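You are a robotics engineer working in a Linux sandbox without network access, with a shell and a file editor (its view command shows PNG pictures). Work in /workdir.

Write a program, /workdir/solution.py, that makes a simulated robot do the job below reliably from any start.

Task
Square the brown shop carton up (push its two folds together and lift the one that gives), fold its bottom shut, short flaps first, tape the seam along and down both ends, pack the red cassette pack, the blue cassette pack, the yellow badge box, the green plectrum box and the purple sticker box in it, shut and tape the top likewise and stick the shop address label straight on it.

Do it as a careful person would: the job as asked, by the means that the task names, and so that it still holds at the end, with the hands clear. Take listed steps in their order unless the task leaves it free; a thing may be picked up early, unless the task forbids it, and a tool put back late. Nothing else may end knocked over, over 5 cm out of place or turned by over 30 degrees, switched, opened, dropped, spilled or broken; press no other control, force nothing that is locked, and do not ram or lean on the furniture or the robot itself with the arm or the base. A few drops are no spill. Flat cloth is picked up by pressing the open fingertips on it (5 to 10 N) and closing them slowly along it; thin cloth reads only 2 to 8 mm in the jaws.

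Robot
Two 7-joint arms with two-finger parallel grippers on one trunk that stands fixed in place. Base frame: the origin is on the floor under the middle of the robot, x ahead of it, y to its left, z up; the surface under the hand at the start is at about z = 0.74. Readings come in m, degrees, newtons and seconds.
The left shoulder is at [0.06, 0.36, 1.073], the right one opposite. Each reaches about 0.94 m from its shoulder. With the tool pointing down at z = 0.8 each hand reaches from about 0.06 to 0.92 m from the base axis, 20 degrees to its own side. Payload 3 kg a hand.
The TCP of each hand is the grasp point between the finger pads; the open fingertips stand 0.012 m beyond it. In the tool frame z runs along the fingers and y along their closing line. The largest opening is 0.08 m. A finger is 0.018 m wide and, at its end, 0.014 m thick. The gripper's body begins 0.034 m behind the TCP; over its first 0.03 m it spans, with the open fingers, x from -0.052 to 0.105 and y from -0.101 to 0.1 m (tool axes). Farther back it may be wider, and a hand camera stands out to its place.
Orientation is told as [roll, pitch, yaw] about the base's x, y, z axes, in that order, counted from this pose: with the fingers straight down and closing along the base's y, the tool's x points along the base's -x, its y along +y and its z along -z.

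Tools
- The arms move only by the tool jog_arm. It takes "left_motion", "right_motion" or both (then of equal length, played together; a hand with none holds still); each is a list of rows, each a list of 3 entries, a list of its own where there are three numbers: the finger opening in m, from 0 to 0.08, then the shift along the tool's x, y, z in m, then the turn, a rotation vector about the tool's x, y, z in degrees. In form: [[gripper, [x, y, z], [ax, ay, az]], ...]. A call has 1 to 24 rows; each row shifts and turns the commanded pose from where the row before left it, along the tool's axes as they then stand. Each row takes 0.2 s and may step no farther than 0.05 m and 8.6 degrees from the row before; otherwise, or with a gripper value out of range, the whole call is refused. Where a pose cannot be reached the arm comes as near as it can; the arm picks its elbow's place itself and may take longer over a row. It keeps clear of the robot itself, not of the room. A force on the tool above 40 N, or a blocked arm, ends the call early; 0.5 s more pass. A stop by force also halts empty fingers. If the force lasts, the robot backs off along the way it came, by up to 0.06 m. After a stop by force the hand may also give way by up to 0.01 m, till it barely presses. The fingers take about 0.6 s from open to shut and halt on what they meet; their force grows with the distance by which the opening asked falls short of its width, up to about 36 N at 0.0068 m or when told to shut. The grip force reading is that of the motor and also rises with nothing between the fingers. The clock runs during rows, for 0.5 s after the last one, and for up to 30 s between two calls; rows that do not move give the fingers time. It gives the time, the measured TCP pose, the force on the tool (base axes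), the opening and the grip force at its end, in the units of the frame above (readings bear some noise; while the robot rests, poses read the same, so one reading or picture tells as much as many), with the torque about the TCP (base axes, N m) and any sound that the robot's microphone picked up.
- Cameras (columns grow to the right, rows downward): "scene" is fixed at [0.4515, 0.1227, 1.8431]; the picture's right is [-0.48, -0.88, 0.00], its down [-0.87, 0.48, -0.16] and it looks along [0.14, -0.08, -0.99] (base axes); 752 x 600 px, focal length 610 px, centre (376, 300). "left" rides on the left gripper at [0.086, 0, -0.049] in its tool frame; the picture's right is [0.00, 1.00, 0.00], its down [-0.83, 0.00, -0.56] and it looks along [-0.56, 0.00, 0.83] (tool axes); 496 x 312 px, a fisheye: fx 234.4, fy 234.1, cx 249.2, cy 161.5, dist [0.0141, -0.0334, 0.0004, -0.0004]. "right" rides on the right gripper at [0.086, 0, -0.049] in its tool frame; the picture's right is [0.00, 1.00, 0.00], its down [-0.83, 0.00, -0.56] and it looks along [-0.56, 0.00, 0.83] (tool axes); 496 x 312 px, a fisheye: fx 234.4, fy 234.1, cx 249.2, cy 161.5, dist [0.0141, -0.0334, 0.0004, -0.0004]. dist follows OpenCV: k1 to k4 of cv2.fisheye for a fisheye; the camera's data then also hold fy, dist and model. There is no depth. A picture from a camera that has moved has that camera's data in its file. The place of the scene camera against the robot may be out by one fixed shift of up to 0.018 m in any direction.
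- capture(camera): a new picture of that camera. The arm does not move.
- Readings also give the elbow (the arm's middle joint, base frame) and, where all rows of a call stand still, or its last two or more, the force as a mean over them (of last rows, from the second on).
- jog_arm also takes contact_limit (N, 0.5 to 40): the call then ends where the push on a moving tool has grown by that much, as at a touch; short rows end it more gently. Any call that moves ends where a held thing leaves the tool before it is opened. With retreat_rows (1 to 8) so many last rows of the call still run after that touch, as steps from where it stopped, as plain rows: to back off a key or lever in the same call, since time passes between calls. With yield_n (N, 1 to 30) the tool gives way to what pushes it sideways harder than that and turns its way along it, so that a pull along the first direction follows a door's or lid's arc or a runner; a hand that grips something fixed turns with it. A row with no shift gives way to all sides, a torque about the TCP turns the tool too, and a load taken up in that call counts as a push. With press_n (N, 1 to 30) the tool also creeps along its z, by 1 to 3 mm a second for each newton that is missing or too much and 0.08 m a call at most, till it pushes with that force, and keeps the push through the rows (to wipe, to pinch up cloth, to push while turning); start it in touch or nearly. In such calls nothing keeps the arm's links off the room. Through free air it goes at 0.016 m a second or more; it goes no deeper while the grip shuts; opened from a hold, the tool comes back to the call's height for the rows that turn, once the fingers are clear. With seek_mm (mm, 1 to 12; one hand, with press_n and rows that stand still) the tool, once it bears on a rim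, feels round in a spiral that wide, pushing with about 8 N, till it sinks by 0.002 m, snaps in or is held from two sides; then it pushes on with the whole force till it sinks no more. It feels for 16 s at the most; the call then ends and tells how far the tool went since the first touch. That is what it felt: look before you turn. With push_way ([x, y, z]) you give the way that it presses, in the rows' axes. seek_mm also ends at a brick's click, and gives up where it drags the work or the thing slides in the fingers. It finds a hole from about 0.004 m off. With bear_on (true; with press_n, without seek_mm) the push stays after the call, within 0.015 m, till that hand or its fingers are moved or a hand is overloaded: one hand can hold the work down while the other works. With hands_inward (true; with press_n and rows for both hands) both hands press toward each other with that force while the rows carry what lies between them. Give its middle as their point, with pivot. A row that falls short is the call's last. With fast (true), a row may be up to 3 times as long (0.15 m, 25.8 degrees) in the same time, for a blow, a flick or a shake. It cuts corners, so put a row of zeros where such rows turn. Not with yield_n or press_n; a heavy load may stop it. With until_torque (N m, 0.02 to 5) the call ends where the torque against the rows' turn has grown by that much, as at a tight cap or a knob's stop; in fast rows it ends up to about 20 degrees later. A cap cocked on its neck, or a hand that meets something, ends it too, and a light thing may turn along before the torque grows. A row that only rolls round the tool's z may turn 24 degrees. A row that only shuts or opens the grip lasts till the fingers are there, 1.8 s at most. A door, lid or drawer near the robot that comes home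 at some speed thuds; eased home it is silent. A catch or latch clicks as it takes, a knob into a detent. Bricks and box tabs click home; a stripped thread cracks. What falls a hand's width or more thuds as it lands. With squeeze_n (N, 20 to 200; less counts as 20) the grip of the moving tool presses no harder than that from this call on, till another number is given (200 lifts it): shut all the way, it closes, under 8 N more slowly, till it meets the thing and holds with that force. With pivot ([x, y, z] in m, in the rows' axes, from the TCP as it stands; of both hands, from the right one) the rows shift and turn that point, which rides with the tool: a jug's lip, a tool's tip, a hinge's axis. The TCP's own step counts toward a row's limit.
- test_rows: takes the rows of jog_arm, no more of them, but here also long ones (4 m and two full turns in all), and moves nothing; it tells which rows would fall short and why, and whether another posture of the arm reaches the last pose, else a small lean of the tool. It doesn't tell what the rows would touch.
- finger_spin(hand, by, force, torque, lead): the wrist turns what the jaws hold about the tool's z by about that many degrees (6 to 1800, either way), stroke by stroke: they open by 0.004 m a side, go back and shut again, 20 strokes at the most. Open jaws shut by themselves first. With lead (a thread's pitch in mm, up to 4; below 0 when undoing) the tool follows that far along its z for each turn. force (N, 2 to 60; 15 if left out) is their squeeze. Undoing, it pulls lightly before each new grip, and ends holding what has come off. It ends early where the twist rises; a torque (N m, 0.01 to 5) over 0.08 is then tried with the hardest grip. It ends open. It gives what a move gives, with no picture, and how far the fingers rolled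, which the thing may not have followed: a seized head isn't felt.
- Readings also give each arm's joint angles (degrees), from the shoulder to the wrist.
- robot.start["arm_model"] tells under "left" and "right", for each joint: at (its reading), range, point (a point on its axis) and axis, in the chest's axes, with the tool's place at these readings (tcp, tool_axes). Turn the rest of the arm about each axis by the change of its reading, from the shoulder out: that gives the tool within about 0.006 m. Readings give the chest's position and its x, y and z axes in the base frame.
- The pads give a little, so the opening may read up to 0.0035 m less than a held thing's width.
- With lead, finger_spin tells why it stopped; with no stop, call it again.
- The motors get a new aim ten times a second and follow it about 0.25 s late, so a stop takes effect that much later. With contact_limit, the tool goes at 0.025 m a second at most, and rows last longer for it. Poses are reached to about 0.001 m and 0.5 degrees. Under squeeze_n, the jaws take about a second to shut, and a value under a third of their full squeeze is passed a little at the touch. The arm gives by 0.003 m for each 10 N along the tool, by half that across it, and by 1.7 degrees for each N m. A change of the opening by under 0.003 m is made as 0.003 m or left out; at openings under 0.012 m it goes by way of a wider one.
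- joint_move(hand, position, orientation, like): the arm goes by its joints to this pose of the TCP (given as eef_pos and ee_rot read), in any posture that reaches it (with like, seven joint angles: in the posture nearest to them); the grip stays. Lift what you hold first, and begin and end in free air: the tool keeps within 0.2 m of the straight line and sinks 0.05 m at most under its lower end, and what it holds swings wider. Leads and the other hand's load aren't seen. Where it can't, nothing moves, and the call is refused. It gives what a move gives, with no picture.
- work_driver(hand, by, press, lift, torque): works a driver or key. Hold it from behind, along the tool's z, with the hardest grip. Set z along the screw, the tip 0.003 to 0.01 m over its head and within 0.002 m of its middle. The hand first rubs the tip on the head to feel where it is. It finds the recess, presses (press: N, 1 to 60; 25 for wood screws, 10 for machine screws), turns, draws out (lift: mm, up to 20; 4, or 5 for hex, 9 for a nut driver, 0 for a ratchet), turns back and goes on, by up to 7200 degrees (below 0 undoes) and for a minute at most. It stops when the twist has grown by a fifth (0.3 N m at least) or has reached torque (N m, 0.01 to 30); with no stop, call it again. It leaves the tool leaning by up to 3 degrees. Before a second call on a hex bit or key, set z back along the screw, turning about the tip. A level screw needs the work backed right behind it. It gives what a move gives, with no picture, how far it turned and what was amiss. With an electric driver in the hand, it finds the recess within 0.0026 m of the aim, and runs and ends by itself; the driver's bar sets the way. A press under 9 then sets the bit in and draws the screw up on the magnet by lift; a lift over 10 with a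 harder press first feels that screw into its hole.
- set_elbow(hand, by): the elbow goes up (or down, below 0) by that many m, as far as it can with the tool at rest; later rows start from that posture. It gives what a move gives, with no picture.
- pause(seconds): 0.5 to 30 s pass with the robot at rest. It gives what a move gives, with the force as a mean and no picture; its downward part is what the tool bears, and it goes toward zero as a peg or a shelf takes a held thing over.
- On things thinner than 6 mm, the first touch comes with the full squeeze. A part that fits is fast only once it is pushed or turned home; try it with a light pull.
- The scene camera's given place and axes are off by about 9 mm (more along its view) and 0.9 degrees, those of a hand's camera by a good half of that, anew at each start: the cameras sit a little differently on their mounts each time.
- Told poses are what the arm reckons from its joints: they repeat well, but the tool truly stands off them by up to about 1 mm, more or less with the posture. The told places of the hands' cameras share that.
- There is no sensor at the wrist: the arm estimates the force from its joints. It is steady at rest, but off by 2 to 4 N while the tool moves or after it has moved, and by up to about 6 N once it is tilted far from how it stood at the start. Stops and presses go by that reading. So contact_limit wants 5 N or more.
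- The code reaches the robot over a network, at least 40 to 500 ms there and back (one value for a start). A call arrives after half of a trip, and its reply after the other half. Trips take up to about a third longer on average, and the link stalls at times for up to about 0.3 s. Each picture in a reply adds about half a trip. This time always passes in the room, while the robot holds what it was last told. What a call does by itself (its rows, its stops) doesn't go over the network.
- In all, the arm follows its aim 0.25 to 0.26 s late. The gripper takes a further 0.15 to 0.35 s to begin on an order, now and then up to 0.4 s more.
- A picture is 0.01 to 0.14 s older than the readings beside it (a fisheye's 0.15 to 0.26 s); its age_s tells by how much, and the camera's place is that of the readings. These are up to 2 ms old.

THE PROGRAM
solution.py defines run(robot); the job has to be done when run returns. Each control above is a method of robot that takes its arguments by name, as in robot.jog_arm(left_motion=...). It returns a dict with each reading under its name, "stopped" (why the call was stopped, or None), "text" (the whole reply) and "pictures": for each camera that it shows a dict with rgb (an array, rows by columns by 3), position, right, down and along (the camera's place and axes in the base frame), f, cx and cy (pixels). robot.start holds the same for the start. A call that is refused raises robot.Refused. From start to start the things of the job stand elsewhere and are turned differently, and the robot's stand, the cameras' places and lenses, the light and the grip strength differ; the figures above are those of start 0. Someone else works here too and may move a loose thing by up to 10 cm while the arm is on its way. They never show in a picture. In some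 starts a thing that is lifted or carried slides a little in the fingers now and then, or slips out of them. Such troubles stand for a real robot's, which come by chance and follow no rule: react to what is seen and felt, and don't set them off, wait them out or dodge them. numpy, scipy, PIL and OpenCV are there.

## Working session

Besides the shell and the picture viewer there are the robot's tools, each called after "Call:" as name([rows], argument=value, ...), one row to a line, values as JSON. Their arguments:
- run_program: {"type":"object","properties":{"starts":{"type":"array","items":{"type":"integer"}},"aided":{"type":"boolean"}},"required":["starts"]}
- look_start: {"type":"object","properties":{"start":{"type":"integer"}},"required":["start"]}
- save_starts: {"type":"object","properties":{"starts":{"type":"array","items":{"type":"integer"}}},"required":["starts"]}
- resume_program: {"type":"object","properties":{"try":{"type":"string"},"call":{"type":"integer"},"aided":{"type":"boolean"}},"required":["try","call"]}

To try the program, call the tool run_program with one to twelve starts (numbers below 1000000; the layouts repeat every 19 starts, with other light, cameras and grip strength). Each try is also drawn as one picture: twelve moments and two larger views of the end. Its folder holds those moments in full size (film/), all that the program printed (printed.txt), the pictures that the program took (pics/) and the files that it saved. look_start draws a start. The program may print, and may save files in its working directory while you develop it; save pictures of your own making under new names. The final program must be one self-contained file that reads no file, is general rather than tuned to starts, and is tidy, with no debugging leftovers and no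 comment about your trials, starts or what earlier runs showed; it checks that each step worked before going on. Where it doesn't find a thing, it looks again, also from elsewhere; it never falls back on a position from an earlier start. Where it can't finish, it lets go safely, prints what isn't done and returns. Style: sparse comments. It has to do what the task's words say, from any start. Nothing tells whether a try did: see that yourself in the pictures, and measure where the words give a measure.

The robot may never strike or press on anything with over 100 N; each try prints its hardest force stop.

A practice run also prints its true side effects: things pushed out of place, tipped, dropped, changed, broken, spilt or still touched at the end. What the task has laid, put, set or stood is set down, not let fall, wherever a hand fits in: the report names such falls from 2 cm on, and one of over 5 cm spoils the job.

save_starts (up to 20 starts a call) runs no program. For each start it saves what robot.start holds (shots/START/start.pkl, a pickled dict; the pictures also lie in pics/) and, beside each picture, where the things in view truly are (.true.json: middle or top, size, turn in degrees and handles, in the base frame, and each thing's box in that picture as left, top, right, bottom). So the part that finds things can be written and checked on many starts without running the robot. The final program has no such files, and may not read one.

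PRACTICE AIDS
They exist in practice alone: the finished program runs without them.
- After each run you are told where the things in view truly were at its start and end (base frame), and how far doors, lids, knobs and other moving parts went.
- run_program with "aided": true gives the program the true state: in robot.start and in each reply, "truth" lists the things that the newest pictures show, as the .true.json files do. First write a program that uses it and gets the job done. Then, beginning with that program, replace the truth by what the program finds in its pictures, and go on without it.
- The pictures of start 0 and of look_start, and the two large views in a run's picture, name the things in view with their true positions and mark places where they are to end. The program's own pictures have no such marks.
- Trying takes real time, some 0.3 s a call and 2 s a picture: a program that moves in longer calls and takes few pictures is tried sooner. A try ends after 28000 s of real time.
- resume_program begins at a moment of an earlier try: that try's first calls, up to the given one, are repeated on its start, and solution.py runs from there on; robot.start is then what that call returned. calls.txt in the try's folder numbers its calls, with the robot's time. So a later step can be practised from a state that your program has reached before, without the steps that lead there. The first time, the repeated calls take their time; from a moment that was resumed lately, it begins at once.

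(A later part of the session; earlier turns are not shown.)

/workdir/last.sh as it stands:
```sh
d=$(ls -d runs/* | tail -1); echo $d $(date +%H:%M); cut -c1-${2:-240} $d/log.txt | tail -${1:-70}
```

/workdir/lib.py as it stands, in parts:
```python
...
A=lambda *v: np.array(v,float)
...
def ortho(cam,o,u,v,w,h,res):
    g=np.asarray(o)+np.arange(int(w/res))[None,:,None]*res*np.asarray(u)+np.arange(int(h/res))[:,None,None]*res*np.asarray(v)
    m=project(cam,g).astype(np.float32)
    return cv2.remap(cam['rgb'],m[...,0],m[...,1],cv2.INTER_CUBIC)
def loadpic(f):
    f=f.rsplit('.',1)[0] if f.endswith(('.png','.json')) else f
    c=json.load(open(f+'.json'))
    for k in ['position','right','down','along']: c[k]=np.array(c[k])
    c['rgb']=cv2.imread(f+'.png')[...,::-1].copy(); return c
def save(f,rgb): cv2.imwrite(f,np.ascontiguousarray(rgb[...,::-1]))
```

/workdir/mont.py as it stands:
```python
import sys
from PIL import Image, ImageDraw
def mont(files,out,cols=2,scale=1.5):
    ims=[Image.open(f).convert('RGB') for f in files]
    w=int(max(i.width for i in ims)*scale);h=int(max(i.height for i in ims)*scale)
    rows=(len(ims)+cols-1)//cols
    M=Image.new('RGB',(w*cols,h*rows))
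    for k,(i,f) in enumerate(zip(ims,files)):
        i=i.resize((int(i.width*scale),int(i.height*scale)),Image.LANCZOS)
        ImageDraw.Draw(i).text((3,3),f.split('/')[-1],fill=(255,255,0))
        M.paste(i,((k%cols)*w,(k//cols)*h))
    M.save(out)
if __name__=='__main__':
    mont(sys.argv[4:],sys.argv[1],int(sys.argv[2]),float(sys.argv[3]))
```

```bash
cd /workdir; ./last.sh 70 160; d=$(ls -d runs/* | tail -1); tail -1 $d/calls.txt; python3 mont.py v/a.png 1 1.3 $(ls $d/pics/*.png | tail -1)
```

```text
runs/041_start17 23:49
200.3 top |L 455,-4,933 F-1,1,21 w28 |R 459,-131,1109 F2,-2,4 w22 heard: rip, rip
    [0.377, -0.08, 0.869] -87.0 [-0.11, -0.48, 0.59]
204.3 left away |L 486,343,1200 F-1,-2,2 w69 |R 459,-131,1109 F1,-2,5 w22
    [0.377, -0.08, 0.869] -87.0 [0.14, -0.32, 0.63]
207.3 s0.0 |L 487,343,1200 F1,-1,2 w69 |R 454,-33,1104 F3,-2,5 w22 heard: rip
    [0.377, -0.08, 0.869] -87.0 [-0.35, -0.55, 0.64]
210.5 s-0.05 |L 487,343,1200 F-1,-1,1 w69 |R 449,72,1077 F3,-3,1 w22 heard: rip, rip
    [0.377, -0.08, 0.869] -87.0 [-0.38, -0.7, 0.7]
213.1 s-0.1 |L 487,343,1200 F-1,-2,2 w69 |R 445,146,1058 F2,-1,1 w22 heard: rip, rip
    [0.377, -0.08, 0.869] -87.0 [-0.53, -0.49, 0.34]
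219.3 over |L 461,-138,939 F0,-1,2 w69 |R 445,146,1057 F2,-1,2 w22
    [0.377, -0.08, 0.869] -87.0 [-0.5, -0.48, 0.44]
[34.6, 25.2, 18.2, 105.3, -9.7, 51.4, -29.5] [0.2149, 0.2222, 1.3249] [36.6, 17.0, 33.0, 124.4, -114.4, 80.5, -96.7]
221.1 hold |L 462,-138,931 F-2,3,14 w69 |R 445,146,1057 F3,-1,1 w22
    [0.378, -0.08, 0.869] -87.0 [-0.47, -0.53, 0.51]
223.9 corner |L 463,-138,931 F-1,2,13 w69 |R 443,169,1048 F1,1,-0 w22
    [0.378, -0.081, 0.869] -86.0 [0.34, -0.3, 0.69]
225.9 h0.025 |L 462,-139,931 F0,1,14 w69 |R 443,168,1021 F3,2,-2 w22 heard: rip
    [0.378, -0.082, 0.869] -86.0 [0.36, -0.35, 0.54]
227.8 h0.0 |L 462,-139,931 F-1,0,13 w69 |R 444,168,996 F3,2,-4 w22
    [0.378, -0.082, 0.869] -86.0 [0.51, -0.47, 0.59]
229.8 ph48 |L 462,-139,931 F-1,0,13 w69 |R 445,152,1011 F2,0,-5 w22
    [0.378, -0.082, 0.869] -86.0 [0.18, -0.58, 0.43]
231.6 ph42 |L 462,-139,931 F-1,0,13 w69 |R 445,137,1022 F3,0,-3 w22 heard: snap
    [0.378, -0.082, 0.869] -86.0 [0.35, -0.49, 0.39]
233.4 off |L 462,-139,931 F-0,-0,12 w69 |R 442,194,1007 F3,-2,-4 w22
    [0.378, -0.082, 0.869] -86.0 [0.15, -0.68, 0.62]
239.8 parked |L 487,344,1200 F-0,-1,1 w69 |R 442,194,1007 F2,-3,-4 w22
    [0.377, -0.081, 0.869] -86.0 [0.18, -0.51, 0.59]
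243.8 back |L 487,344,1200 F-0,-0,2 w69 |R 461,-149,1165 F4,-1,-4 w22
    [0.377, -0.081, 0.869] -86.0 [0.09, -0.52, 0.38]
132 248.9 s capture
```

View /workdir/v/a.png

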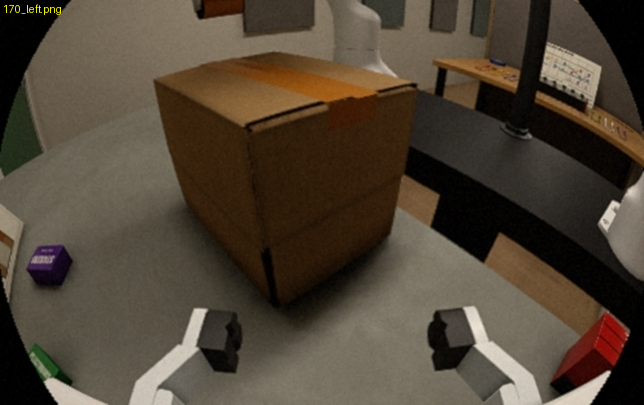

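```bash
cd /workdir
python3 - <<'E'
from lib import *
import glob
a=np.radians(-86); u=A(np.cos(a),np.sin(a),0); v=np.cross(Z,u); c=A(0.459,-0.079,0.869)
L=loadpic(sorted(glob.glob('runs/041_start17/pics/*left.png'))[-1]); S=loadpic('runs/039_start17/pics/161_scene.png')
i1=ortho(L,c-0.113*u+0.1*v+0.07*Z,-v,-Z,0.2,0.14,0.0004); i2=ortho(S,c+0.113*u-0.1*v+0.07*Z,v,-Z,0.2,0.14,0.0004)
i3=ortho(L,c+0.051*Z-0.14*u+0.07*v,u,-v,0.28,0.14,0.0004)
M=np.hstack([i1,i2,i3]); M=np.clip(M*2.2,0,255).astype(np.uint8)
for k in range(0,350,25): M[k,::6]=255
save('v/a.png',M)
E
```

```text
(no output)
```

View /workdir/v/a.png

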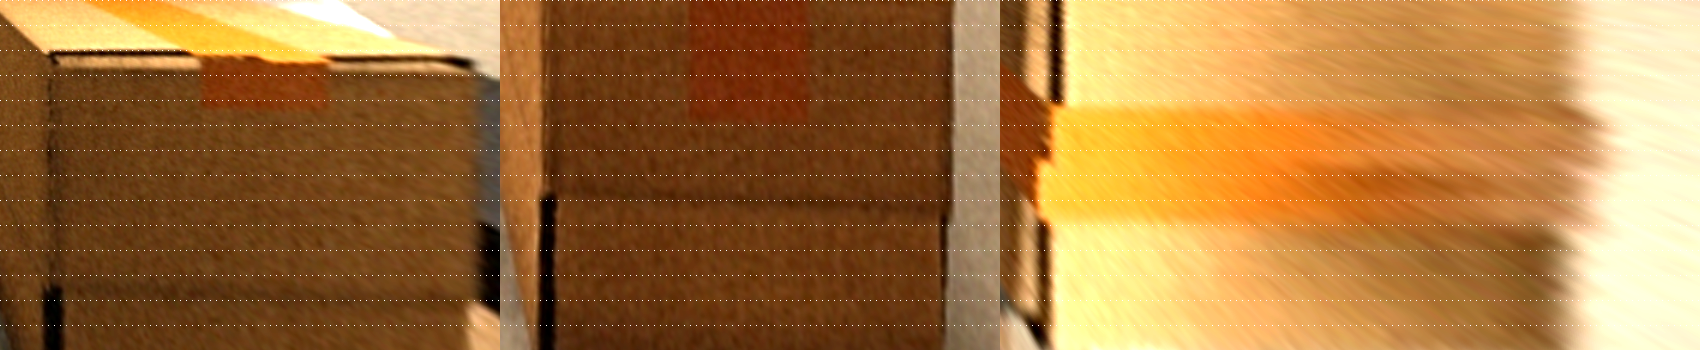

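```bash
cd /workdir; ls; cat lib.py; cat bot.py
```

```text
__pycache__
bot.py
ex.py
kin.py
last.sh
lay.py
lib.py
mont.py
orth.py
pics
runs
shots
solution.py
start0
t1.py
v
import numpy as np, cv2, json, pickle, os
from scipy.spatial.transform import Rotation as Rot
R0=np.diag([-1.,1,-1])
A=lambda *v: np.array(v,float)
X,Y,Z=np.eye(3)
def rot(r,p=None,y=None):
    if p is not None: r=[r,p,y]
    return Rot.from_euler('xyz',r,degrees=True).as_matrix()@R0
def rpy(R): return Rot.from_matrix(R@R0).as_euler('xyz',degrees=True)
def turn(axis,deg): return Rot.from_rotvec(np.radians(deg)*np.asarray(axis,float)/np.linalg.norm(axis)).as_matrix()
def unit(v): v=np.asarray(v,float); return v/np.linalg.norm(v)
def frame(z,x=None,y=None):
    z=unit(z)
    if x is not None:
        y=unit(np.cross(z,x))
    x=unit(np.cross(y,z)); return np.column_stack([x,np.cross(z,x),z])
def project(cam,P):
    P=np.asarray(P,float); M=np.array([cam['right'],cam['down'],cam['along']])
    q=(P-cam['position'])@M.T
    if cam.get('model')=='fisheye':
        r=np.hypot(q[...,0],q[...,1])+1e-12; t=np.arctan2(r,q[...,2]); k=cam['dist']; t2=t*t
        d=t*(1+t2*(k[0]+t2*(k[1]+t2*(k[2]+t2*k[3]))))
        d=np.where(t>1.3,10,d)
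        return np.stack([cam['cx']+cam['f']*d*q[...,0]/r,cam['cy']+cam['fy']*d*q[...,1]/r],-1)
    z=np.maximum(q[...,2],1e-3)
    return np.stack([cam['cx']+cam['f']*q[...,0]/z,cam['cy']+cam['f']*q[...,1]/z],-1)
def ray(cam,uv):
    uv=np.asarray(uv,float); M=np.array([cam['right'],cam['down'],cam['along']])
    a=(uv[...,0]-cam['cx'])/cam['f']; b=(uv[...,1]-cam['cy'])/cam.get('fy',cam['f'])
    if cam.get('model')=='fisheye':
        d=np.hypot(a,b)+1e-12; t=d.copy(); k=cam['dist']
        for _ in range(12):
            t2=t*t; t=d/(1+t2*(k[0]+t2*(k[1]+t2*(k[2]+t2*k[3]))))
        q=np.stack([np.sin(t)*a/d,np.sin(t)*b/d,np.cos(t)],-1)
    else:
        q=np.stack([a,b,np.ones_like(a)],-1); q/=np.linalg.norm(q,axis=-1,keepdims=True)
    return q@M
def onplane(cam,uv,z):
    d=ray(cam,uv); return cam['position']+d*((z-cam['position'][2])/d[...,2])[...,None]
def ortho(cam,o,u,v,w,h,res):
    g=np.asarray(o)+np.arange(int(w/res))[None,:,None]*res*np.asarray(u)+np.arange(int(h/res))[:,None,None]*res*np.asarray(v)
    m=project(cam,g).astype(np.float32)
    return cv2.remap(cam['rgb'],m[...,0],m[...,1],cv2.INTER_CUBIC)
def loadpic(f):
    f=f.rsplit('.',1)[0] if f.endswith(('.png','.json')) else f
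    c=json.load(open(f+'.json'))
    for k in ['position','right','down','along']: c[k]=np.array(c[k])
    c['rgb']=cv2.imread(f+'.png')[...,::-1].copy(); return c
def save(f,rgb): cv2.imwrite(f,np.ascontiguousarray(rgb[...,::-1]))
from lib import *
HANDS=('left','right')
def say(*a):
    with open('log.txt','a') as f: print(*a,file=f)
class Abort(Exception): pass
class Bot:
    strict=True
    def __init__(s,robot):
        s.robot=robot; s.T={}; s.take(robot.start); s.g={h:min(0.08,s.r[h+'_width']) for h in HANDS}
        s.cmd={h:(s.p(h),s.R(h)) for h in HANDS}
    def take(s,r):
        if 'left_eef_pos' in r: s.r=r
        s.seen=set()
        for t in r.get('truth',[]):
            n=t['name'].replace('brown shop carton ','').replace('brown shop ',''); s.T[n]=t; s.seen.add(n)
        return r
    def p(s,h): return np.array(s.r[h+'_eef_pos'])
    def R(s,h): return rot(s.r[h+'_ee_rot'])
    def F(s,h): return np.array(s.r[h+'_force'])
    def cap(s,c): return s.take(s.robot.capture(camera=c))['pictures'][c]
    def jm(s,h,p,R,like=None):
        kw={} if like is None else {'like':[float(v) for v in like]}
        r=s.take(s.robot.joint_move(hand=h,position=[float(v) for v in p],orientation=[float(v) for v in rpy(R)],**kw))
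        s.cmd[h]=(s.p(h),s.R(h)) if r['stopped'] else (np.array(p,float),R); return r
    def pause(s,t): return s.take(s.robot.pause(seconds=t))
    def go(s,left=None,right=None,step=0.03,deg=7,tail=0,**kw):
        """waypoints (p,R[,g]); both lists of equal length"""
        W={h:([w] if isinstance(w,tuple) else w) for h,w in (('left',left),('right',right)) if w is not None}
        cur={h:s.cmd[h] for h in W}; path={h:[] for h in W}
        for k in range(len(next(iter(W.values())))):
            n=1; tg={}
            for h in W:
                w=W[h][k]; p=cur[h][0] if w[0] is None else np.asarray(w[0],float); R=cur[h][1] if w[1] is None else w[1]
                if len(w)>2: s.g[h]=w[2]
                rv=Rot.from_matrix(cur[h][1].T@R).as_rotvec(); tg[h]=(p,R,rv)
                n=max(n,int(np.ceil(np.linalg.norm(p-cur[h][0])/step-0.05)),int(np.ceil(np.degrees(np.linalg.norm(rv))/deg-0.05)))
            for h in W:
                p,R,rv=tg[h]
                for i in range(1,n+1):
                    path[h].append((cur[h][0]+(p-cur[h][0])*i/n,cur[h][1]@Rot.from_rotvec(rv*i/n).as_matrix(),s.g[h]))
                cur[h]=(p,R)
        for h in W: path[h]+=[path[h][-1]]*tail
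        N=len(next(iter(path.values()))); m=int(np.ceil(N/np.ceil(N/24)))
        for i in range(0,N,m):
            args={}
            for h in W:
                p0,Rp=s.cmd[h]; rows=[]
                for p,R,g in path[h][i:i+m]:
                    d=Rp.T@(p-p0); rv=np.degrees(Rot.from_matrix(Rp.T@R).as_rotvec())
                    d*=min(1,0.0495/(np.linalg.norm(d)+1e-9)); rv*=min(1,8.5/(np.linalg.norm(rv)+1e-9))
                    rows.append([float(g),[float(v) for v in d],[float(v) for v in rv]])
                    p0=p0+Rp@d; Rp=Rp@Rot.from_rotvec(np.radians(rv)).as_matrix()
                args[h+'_motion']=rows; s.cmd[h]=(p0,Rp)
            r=s.take(s.robot.jog_arm(**args,**kw))
            if r['stopped']:
                say('   STOP',r['stopped'][:110])
                for h in W: s.cmd[h]=(s.p(h),s.R(h))
                if 'contact_limit' not in kw and s.strict: s.log('abort'); raise Abort()
                return r
            for h in W:
                e=np.linalg.norm(s.p(h)-path[h][min(N,i+m)-1][0])
                if e>0.004+0.0005*np.linalg.norm(s.F(h)) or 'press_n' in kw or 'yield_n' in kw:
                    say('   off',h,round(e,4),[l for l in r['text'].split('\n') if 'short' in l]); s.cmd[h]=(s.p(h),s.R(h))
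                    if s.strict and e>0.012 and 'press_n' not in kw: s.log('abort'); say(s.r[h+'_joint angles']); raise Abort()
        return r
    def extra(s):
        keys=('time','eef_pos','ee_rot','force','torque','width','joint angles','elbow','chest','joints allow','stops so far','stopped in')
        return [l for l in s.r['text'].split('\n') if not any(k in l.split(':')[0] for k in keys)]
    def log(s,tag='',hands=HANDS,parts=True):
        o=f"{s.r['time']:.1f} {tag}"
        for h in hands: o+=f" |{h[0].upper()} "+','.join(f'{v*1000:.0f}' for v in s.p(h))+' F'+','.join(f'{v:.0f}' for v in s.F(h))+f" w{s.r[h+'_width']*1000:.0f}"
        if parts:
            ab=lambda n:''.join(w[0] for w in n.split()[:2]).upper()
            o+=' | '+' '.join(f"{ab(n)}{t['now']:.0f}" for n,t in sorted(s.T.items()) if 'now' in t and n in s.seen)
            if 'inside' in s.seen: t=s.T['inside']; o+=f" in{t['top']} {t['yaw']}"
        say(o,*s.extra())
```

```bash
cd /workdir; cat ex.py; cat solution.py; cat kin.py; cat last.sh; ls runs | tail -5
```

```text
from bot import *
I=np.interp
def carton(b):
    """centre and axes (u: left->right wall, n: front->back wall, w: bottom->top) from truth"""
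    if not {'left wall','right wall'}<=b.seen: b.cap('scene')
    T=b.T; P=lambda n:A(*T[n]['centre'])
    c=(P('left wall')+P('right wall'))/2; u=unit(P('right wall')-P('left wall'))
    w=-unit(T['left wall']['axis']); w=unit(w-u*(w@u)); return c,u,np.cross(u,w),w
def flaps(b,end='bottom'):
    return ' '.join(f"{k[0].upper()}{b.T.get(k+' '+end+' flap',{'now':-99})['now']:.0f}{'' if k+' '+end+' flap' in b.seen else '?'}" for k in ('left','right','front','back'))
TIP=np.array([[x,y,0.012] for x in (-0.009,0.009) for y in (-0.012,0.012)])
def touch(P,R,into):
    """TCP pose that puts the foremost corner of the shut fingers at P"""
    k=np.argmax(TIP@R.T@into); return P-R@TIP[k],R
def pinch(u,P,gap,al=25,side=0.15):
    v=np.cross(Z,u); o={}; a=np.radians(al)
    for h,out in (('left',-u),('right',u)):
        R=frame(-(np.cos(a)*out+np.sin(a)*Z-side*v),x=Z)
        o[h]=touch(P+out*(0.113+gap),R,-out)+(0.0,)
    return o
def both(b,seq,**kw): return b.go(**{h:[s[h] for s in seq] for h in HANDS},**kw)
def side_hand(out,al,e=None,ro=0):
    """pointing inward along -out, al below level, camera up, the finger on side e raised by roll ro"""
    a=np.radians(al); R=frame(-(np.cos(a)*out+np.sin(a)*Z),x=Z)
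    if ro: R=turn(np.cross(e,R[:,0])*1.0,ro)@R
    return R
def finger(R,w,f):
    """tip corners, from the TCP, of the finger on side f"""
    s=np.sign(R[:,1]@f)
    return np.array([R@A(x,s*(w/2+y),0.012) for x in (-0.009,0.009) for y in (0,0.0135)])
ROL=A(-0.1755,-0.0335,0.003)
def gun_pose(P,u,phi):
    """right TCP pose with the roller's centre at P, travel along -u, handle leaning phi to the leading side"""
    a=np.radians(phi); R=frame(np.cross(Z,u),x=Z*np.cos(a)-u*np.sin(a)); return P-R@ROL,R
def grab_gun(b):
    t=b.T['red tape gun']; a=np.radians(t['yaw']); s=A(np.cos(a),np.sin(a),0); l=np.cross(Z,s); c=A(*t['centre']); c[2]=0.74
    G=c-0.034*s-0.017*l+0.029*Z; R=frame(-Z,x=-s)
    b.go(right=[(G+0.1*Z,R,0.04),(G,R)]); b.go(right=(G,R,0.0),tail=8); b.log('grip',['right'],False)
    b.go(right=(G+0.25*Z,R),step=0.02); return G,R
def flat(b,z=0.869):
    c,u,n,w=carton(b); u[2]=0; u=unit(u); c[2]=z; return c,u,np.cross(Z,u)
def flat(b,z=0.869):
    t=b.T['carton']; a=np.radians(t['yaw']); u=A(np.cos(a),np.sin(a),0); v=np.cross(Z,u); c=A(*t['centre'])
    k=b.T['back wall']; s=np.sign((A(*k['centre'])-c)@v)
    c=(c+A(*k['centre']))/2 if 'back wall' in b.seen else c+0.0815*s*v
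    c[2]=z; return c,u,v
import sys; sys.path.insert(0,'/workdir')
from ex import *
def run(robot):
    b=Bot(robot); b.g['right']=0.0; b.cmd['left']=(b.cmd['left'][0]-0.0099*Z,b.cmd['left'][1])
    st=lambda t:(b.log(t,parts=False),say('   ',b.T['carton']['centre'],b.T['carton']['yaw'],b.r['right_wrist_torque']))
    c,u,v=flat(b)
    G=lambda s,h,phi:gun_pose(c+s*u+h*Z,u,phi)
    ph=8
    b.jm('right',*G(0.135,0.1,ph),like=[20,-42,3,164,-146,37,-34])
    b.go(right=[G(0.135,0.0,ph)],step=0.02)
    b.go(right=[G(0.120,0.0,ph),G(0.120,0.051,ph)]+[G(0.113+r*np.cos(a),0.051+r*np.sin(a),ph) for a,r in zip(np.radians([30,60,90]),[0.008,0.009,0.009])]+[G(0.045,0.060,ph)],step=0.008,tail=2); st('top')
    p,R=b.cmd['left']; RV=frame(-Z,x=-u); park=c-0.42*u+0.33*Z+0.05*v
    b.go(left=[(p+0.03*Z,R),(p+0.08*Z-0.2*u,RV),(park,RV,0.07)],step=0.03); st('left away')
    for s,ph in [(0.0,25),(-0.05,45),(-0.1,55)]:
        b.go(right=G(s,0.060,ph),step=0.01,deg=3,tail=2); st(f's{s}')
    top=c+0.063*Z+0.06*u
    b.go(left=[(top+0.27*Z+0.03*v,RV),(top+0.008*Z,RV)]); st('over'); say(b.r['left_joint angles'],b.r['left_elbow'],b.r['right_joint angles'])
    b.go(left=(top-0.008*Z,RV),step=0.004,tail=2); st('hold')
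    b.go(right=[G(-0.113+r*np.cos(a),0.051+r*np.sin(a),55) for a,r in zip(np.radians([90,120,150,180]),[0.009,0.009,0.008,0.008])],step=0.004,tail=2); st('corner')
    for h in [0.025,0.0]:
        b.go(right=G(-0.121,h,55),step=0.01,tail=2); st(f'h{h}')
    for ph in [48,42,38,34,30,26]:
        b.go(right=G(-0.123,0.0,ph),step=0.005,deg=3,tail=2); st(f'ph{ph}')
        if 'snap' in b.r['text']: break
    b.go(right=G(-0.16,0.0,50),step=0.01); st('off')
    b.go(left=[(top+0.27*Z+0.03*v,RV),(park,RV)]); st('parked')
    b.go(right=[G(-0.16,0.12,45),G(0.1,0.12,20)]); st('back')
    b.go(left=[(c-0.22*u+0.02*Z+0.12*v,frame(u-0.9*v-0.1*Z,x=Z))]); b.cap('left')
from lib import *
def rod(a,t):
    K=np.array([[0,-a[2],a[1]],[a[2],0,-a[0]],[-a[1],a[0],0]]); return np.eye(3)+np.sin(t)*K+(1-np.cos(t))*K@K
class Arm:
    def __init__(s,start,h):
        m=start['arm_model'][h]; C=np.array(start['chest axes']).T; o=np.array(start['chest position'])
        s.q0=np.radians(m['at']); s.lim=np.radians(m['range']); s.pt=np.array(m['point'])@C.T+o
        s.ax=np.array([unit(a) for a in m['axis']])@C.T; s.tcp=C@m['tcp']+o; s.R=C@np.array(m['tool_axes']).T; s.h=h
    def fk(s,q):
        M=np.eye(3); t=np.zeros(3); P=[];Ax=[]
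        for i in range(7):
            p=M@s.pt[i]+t; a=M@s.ax[i]; P.append(p); Ax.append(a)
            Q=rod(a,q[i]-s.q0[i]); M=Q@M; t=Q@(t-p)+p
        return M@s.tcp+t,M@s.R,np.array(P),np.array(Ax)
    def ik(s,p,R,q,n=40,push=0.0,pref=None):
        q=np.array(q,float); mid=s.lim.mean(1); half=(s.lim[:,1]-s.lim[:,0])/2
        for it in range(n):
            t,M,P,Ax=s.fk(q); e=np.r_[p-t,0.3*Rot.from_matrix(R@M.T).as_rotvec()]; err=np.linalg.norm(e)
            if err<3e-4 and (not push or it>n-8): break
            J=np.vstack([np.cross(Ax,t-P).T,0.3*Ax.T]); Ji=J.T@np.linalg.inv(J@J.T+1e-4*np.eye(6))
            dq=Ji@e
            if push and it<n-10:
                g=-((q-mid)/half)**7/half*push
                if pref is not None: g=g+0.1*(pref-q)
                dq+=(np.eye(7)-Ji@J)@g
            q=np.clip(q+dq*min(1,0.4/np.abs(dq).max()),*s.lim.T)
        return q,err
    def margin(s,q): return np.degrees(np.minimum(q-s.lim[:,0],s.lim[:,1]-q))
    def track(s,poses,q=None,push=0.3):
        q=s.q0 if q is None else q; out=[]; p0,R0=s.fk(q)[:2]
        for w in poses:
            rv=Rot.from_matrix(R0.T@w[1]).as_rotvec(); n=int(max(np.linalg.norm(w[0]-p0)/0.06,np.linalg.norm(rv)/0.25))+1
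            for i in range(1,n+1):
                q,e=s.ik(p0+(w[0]-p0)*i/n,R0@Rot.from_rotvec(rv*i/n).as_matrix(),q,n=24,push=push)
            p0,R0=w[:2]; out.append((q,e))
        return out
    def show(s,poses,q=None):
        for q,e in s.track(poses,q):
            m=s.margin(q); print(s.h,np.degrees(q).round().astype(int),'err %.0f'%(e*1000),'margin j%d %.0f'%(m.argmin()+1,m.min()),'elbow',s.fk(q)[2][3].round(2))
        return q
def arms(k=17):
    s=pickle.load(open(f'/workdir/shots/{k}/start.pkl','rb')); return {h:Arm(s,h) for h in ('left','right')}
d=$(ls -d runs/* | tail -1); echo $d $(date +%H:%M); cut -c1-${2:-240} $d/log.txt | tail -${1:-70}
037_start17
038_start17
039_start17
040_start17
041_start17
```

```bash
cd /workdir; for r in 015 022 031 032; do echo "#### $r"; cat runs/${r}_start17/solution.py; done; cat lay.py; cat mont.py; cat orth.py
```

```text
#### 015
import sys; sys.path.insert(0,'/workdir')
from bot import *
def run(robot):
    b=Bot(robot)
    b.go(left=(A(0.48,0.3,1.0),rot(0,10,0)),right=(A(0.5,-0.2,1.0),rot(0,20,0)),step=0.045);b.cap('right')
    def fr():
        t=b.T['inside']; a=np.radians(t['yaw']); u=A(np.cos(a),np.sin(a),0); v=np.cross(Z,u); c=A(*t['top'])+0.042*v; c[2]=0.74
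        return c,u,v
    c,u,v=fr()
    L0=c-0.11*u
    I=np.interp
    def poses(th,d,dz=0):
        t=np.radians(th); sh=0.16*(1-np.cos(np.radians(min(th,84))))
        L=L0+sh*u
        RL=turn(v,-I(th,[45,80],[0,32]))@frame(-Z,x=-u); RR=turn(v,-I(th,[20,80],[0,48]))@frame(-Z,x=u)
        tl=np.radians(I(th,[45,80],[0,32]))
        pl=L+(d-0.003*np.sin(t))*u+(I(th,[5,24,45,70],[0.0012,0.003,0.003,0.003])+0.018*np.sin(tl))*Z-RL@A(-0.009,0,0.012)
        K=L+u*(0.22+0.16*np.cos(t)-d)+Z*(0.003+0.16*np.sin(t)+0.003*np.sin(t)+dz)
        pr=K-RR@A(-0.009,0,I(th,[2,45,80],[0.005,0.003,0.002]))
        return (pl,RL),(pr,RR)
    l,r=poses(2,-0.01); say(l[1][:,2],poses(75,0)[0][1][:,2],poses(75,0)[1][1][:,2])
    b.go(left=(l[0]+0.1*Z,l[1],0.03),right=(r[0]+0.1*Z,r[1],0.03),step=0.045,deg=8)
    b.go(left=l,right=r); b.cap('scene')
    l,r=poses(2,0.011); b.go(left=l,right=r,step=0.004,tail=1); b.log('squeeze')
    for seq in [[(5,0.011),(10,0.007),(16,0.005),(24,0.003)],[(35,0.003),(45,0.002),(55,0.002)],[(60,0.002),(65,0.001)],[(70,0.001),(75,0.001)],[(80,0.001),(84,0.001)]]:
        P=[poses(*s) for s in seq]
        b.go(left=[p[0] for p in P],right=[p[1] for p in P],step=0.008,deg=4); b.log(f'th{seq[-1][0]}')
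    b.go(right=poses(86,0,-0.002)[1],left=(b.cmd['left'][0]-0.03*u,None),step=0.008); b.log('left away')
    b.go(left=(b.cmd['left'][0]-0.1*u+0.12*Z,None)); b.cap('left'); b.cap('scene')
    for top in [135,150,165]:
        for a in range(90,top,15):
            b.go(right=[poses(x,0,-0.002)[1] for x in np.arange(a+5,a+16,5)],step=0.01)
            b.log(f'th{a+15}',['right'])
        for a in range(top,90,-15):
            b.go(right=[poses(x,0,-0.002)[1] for x in np.arange(a-5,a-16,-5)],step=0.01)
            b.log(f'back{a-15}',['right'])
    b.go(right=(b.cmd['right'][0]+0.05*u+0.05*Z,None),step=0.01); b.log('off',['right'])
    b.pause(20); b.log('wait',['right']); b.cap('scene')
#### 022
import sys; sys.path.insert(0,'/workdir')
from ex import *
def run(robot):
    b=Bot(robot); b.cap('scene')
    c,u,n,v=carton(b); say(c,u,n,v)
    c[2]=0.823; u[2]=0; u=unit(u); v=np.cross(Z,u)
    P=c-0.025*v
    H=pinch(u,P+0.2*Z,0.06)
    for h in HANDS: b.jm(h,*H[h][:2]); say(b.r[h+'_joint angles'])
    both(b,[H,pinch(u,P,0.03)]); b.cap('left'); b.cap('right'); both(b,[pinch(u,P,0.002)],step=0.01); b.log('near')
    both(b,[pinch(u,P,-0.003)],step=0.002,tail=2); b.log('sq',parts=False)
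    def held(a,dz,gap=-0.003):
        M=turn(u,-a); t=np.radians(a); C=c.copy(); C[2]=0.74+0.128*np.sin(t)+0.083*np.cos(t)+dz
        return {h:(C+M@(p-c),M@R,g) for h,(p,R,g) in pinch(u,P,gap).items()}
    for a in range(0,91,15):
        both(b,[held(a,0.02)],step=0.01,deg=4); b.cap('left');b.log(f'a{a}',parts=False); say(np.round(carton(b),2).tolist())
    both(b,[held(90,0.001)],step=0.005,tail=2); b.log('down'); say(np.round(carton(b),2).tolist(),b.r['left_joint angles'],b.r['right_joint angles'])
    both(b,[held(90,0.001,0.03)],step=0.008); b.log('open')
    both(b,[held(90,0.1,0.1)]); b.cap('left'); b.log('end'); say(np.round(carton(b),3).tolist())
#### 031
import sys; sys.path.insert(0,'/workdir')
from ex import *
def run(robot):
    b=Bot(robot)
    c,u,n,w=carton(b); u[2]=0; u=unit(u); v=np.cross(Z,u); c[2]=0.869
    e=-v
    def strad(h,phi,w=0.08,ro=36,lift=0.0,back=0.0):
        out=u if h=='right' else -u; a=np.radians(phi); R=side_hand(out,15,e,ro); nn=out*np.cos(a)+Z*np.sin(a)
        r=I(phi,[0,90],[0.04,0.022])
        P=c+0.11*out+0.044*Z+r*(Z*np.cos(a)-out*np.sin(a))+(0.003+lift-0.004*np.sin(a)**4)*nn
        K=finger(R,w,-e); k=K[np.argmin(K@nn)]; p=P-k
        p=p+e*(0.026-(p+K.mean(0)-c)@e)
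        return p+back*out,R,w
    two=lambda *a,**k:{h:strad(h,*a,**k) for h in HANDS}
    st=lambda t:(b.log(t,parts=False),say('   ',flaps(b),np.round(carton(b)[0],3),np.round(carton(b)[1],2)))
    both(b,[two(0,lift=0.05),two(0,lift=0.004)]); st('ready')
    for a0,a1 in [(0,45),(45,92)]:
        both(b,[two(x) for x in np.linspace(a0,a1,7)],step=0.006,tail=2); st(f'at{a1}')
    for ro,w in [(42,0.066),(48,0.054),(54,0.043),(58,0.033),(60,0.024),(60,0.016)]:
        both(b,[two(92,w,ro)],deg=3,tail=2); st(f'w{w:.3f}')
    b.cap('left'); b.cap('scene')
    def leave(h):
        b.go(**{h:[strad(h,92,x,60) for x in (0.022,0.028,0.034)]},tail=2); st('opened')
        b.go(**{h:strad(h,92,0.034,60,lift=0.008)},step=0.005); st('lifted')
        b.go(**{h:strad(h,92,0.034,60,lift=0.008,back=0.07)},step=0.01); st('out')
    leave('left')
    c1=carton(b)[0]; c1[2]=0.869
    R=turn(v,0)@frame(-Z+0.1*u,x=-u)
    def hold(be,up=0.0,out=0.0,r=0.066,at=0.02):
        a=np.radians(be); nn=v*np.cos(a)+Z*np.sin(a)
        P=c1+at*u+0.08*v+0.048*Z+r*(Z*np.cos(a)-v*np.sin(a))+(0.003+out)*nn
        w=min(0.08,2*((P-c1)@v))
        return P-R@A(0,0,0.012)-v*w/2+up*Z,R,w
    b.go(left=(b.cmd['left'][0]+0.12*Z-0.03*u,None))
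    b.jm('left',hold(0,0.1,0.01)[0]-0.08*u,R); say(b.r['left_joint angles'])
    b.go(left=[hold(0,0.05,0.01)]); b.cap('left'); st('over')
    b.go(left=[hold(0,0,0.01)],step=0.01); st('behind')
    for a0,a1 in [(0,20),(20,40),(40,60)]:
        b.go(left=[hold(x) for x in np.linspace(a0,a1,5)],step=0.006,tail=2); st(f'far{a1}')
    leave('right')
    for a0,a1 in [(60,75),(75,90),(90,94)]:
        b.go(left=[hold(x) for x in np.linspace(a0,a1,4)],step=0.006,tail=2); st(f'both{a1}')
    b.cap('right')
#### 032
import sys; sys.path.insert(0,'/workdir')
from ex import *
def run(robot):
    b=Bot(robot); b.cap('scene')
    c,u,v=flat(b)
    st=lambda t:(b.log(t,parts=False),say('   ',flaps(b),np.round(carton(b)[0],3),np.round(carton(b)[1],2)))
    def hold(be,R,at,up=0.0,out=0.0,r=0.066):
        a=np.radians(be); nn=v*np.cos(a)+Z*np.sin(a)
        P=c+at*u+0.08*v+0.048*Z+r*(Z*np.cos(a)-v*np.sin(a))+(0.003+out)*nn
        w=min(0.08,2*((P-c)@v))
        return P-R@A(0.009,0,0.012)-v*w/2+up*Z,R,w
    p,R=b.cmd['left']
    b.go(left=[(p+0.02*Z,R,0.04),(p+0.04*Z,R,0.07),(p+0.08*Z,R,0.08)],step=0.005); st('free')
    c,u,v=flat(b)
    R=frame(-Z+0.5*u,x=-u)
    b.go(left=[hold(38,R,-0.075,0.05),hold(38,R,-0.075)]); st('round'); say(b.r['left_joint angles'])
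    b.go(left=[hold(x,R,-0.075) for x in np.linspace(45,92,8)],step=0.006,tail=2); st('shut')
    b.go(left=hold(92,R,-0.075,-0.004),tail=2); st('press')
    b.go(right=(b.cmd['right'][0]+0.1*u+0.1*Z,None,0.08))
    b.jm('right',A(0.42,-0.4,1.0),rot(0,20,0)); b.cap('right')
    grab_gun(b)
    c,u,v=flat(b)
    b.go(right=gun_pose(c+0.2*u+0.03*Z,u,-20),step=0.02,deg=5); b.log('gun'); say(b.r['right_joint angles'])
    b.cap('left'); b.cap('scene')
from lib import *
import glob
def truth(k):
    T={}
    for f in glob.glob(f'/workdir/shots/{k}/pics/*.true.json'):
        for t in json.load(open(f))['things']: T[t['name']]=t
    return T
if __name__=='__main__':
    S=330; W=int(1.5*S); H=int(0.85*S); M=np.full((H*5,W*4,3),255,np.uint8)
    for k in range(19):
        T=truth(k); o=A(k%4*W,k//4*H)
        px=lambda p:tuple((o+A((0.75-p[1])*S,(1.05-p[0])*S)).astype(int).tolist())
        def rect(c,a,l,w,col,f=1):
            u=A(np.cos(np.radians(a)),np.sin(np.radians(a))); v=A(-u[1],u[0]); c=A(*c[:2])
            cv2.polylines(M,[np.array([px(c+i*l/2*u+j*w/2*v) for i,j in ((1,1),(1,-1),(-1,-1),(-1,1))])],True,col,f)
        for x in (0.3,0.5,0.7): cv2.line(M,px((x,0.74)),px((x,-0.74)),(225,225,225))
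        for y in (-0.36,0,0.36): cv2.line(M,px((1.04,y)),px((0.2,y)),(225,225,225))
        cv2.rectangle(M,px((1.05,0.75)),px((0.2,-0.75)),(0,0,0)); cv2.putText(M,str(k),px((0.98,0.73)),0,0.6,(0,0,0),2)
        for n,t in T.items():
            if n=='brown shop carton':
                a=np.radians(t['yaw']); rect(A(*t['centre'][:2])+0.08*A(np.cos(a),np.sin(a)),t['yaw'],0.38,0.256,(30,90,160),2)
            elif 'carton' not in n and 'size' in t:
                col={'red c':(0,0,255),'blue ':(255,0,0),'yello':(0,200,220),'green':(0,160,0),'purpl':(160,0,160),'red t':(0,100,255)}.get(n[:5],(90,90,90))
                rect(t['centre'],t['yaw'],*t['size'][:2],col,2)
    cv2.imwrite('v/a.png',M)
import sys
from PIL import Image, ImageDraw
def mont(files,out,cols=2,scale=1.5):
    ims=[Image.open(f).convert('RGB') for f in files]
    w=int(max(i.width for i in ims)*scale);h=int(max(i.height for i in ims)*scale)
    rows=(len(ims)+cols-1)//cols
    M=Image.new('RGB',(w*cols,h*rows))
    for k,(i,f) in enumerate(zip(ims,files)):
        i=i.resize((int(i.width*scale),int(i.height*scale)),Image.LANCZOS)
        ImageDraw.Draw(i).text((3,3),f.split('/')[-1],fill=(255,255,0))
        M.paste(i,((k%cols)*w,(k//cols)*h))
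    M.save(out)
if __name__=='__main__':
    mont(sys.argv[4:],sys.argv[1],int(sys.argv[2]),float(sys.argv[3]))
from lib import *
def top(cam,x0=0.2,x1=1.15,y0=-0.8,y1=0.65,z=0.74,res=0.002):
    im=ortho(cam,[x1,y1,z],-Y,-X,y1-y0,x1-x0,res)
    for x in np.arange(np.ceil(x0*10)/10,x1,0.1):
        for y in np.arange(np.ceil(y0*10)/10,y1,0.1):
            cv2.circle(im,(int((y1-y)/res),int((x1-x)/res)),1 if abs(y)>1e-6 and abs(x-0.5)>1e-6 else 2,(0,255,255),-1)
    return im
```

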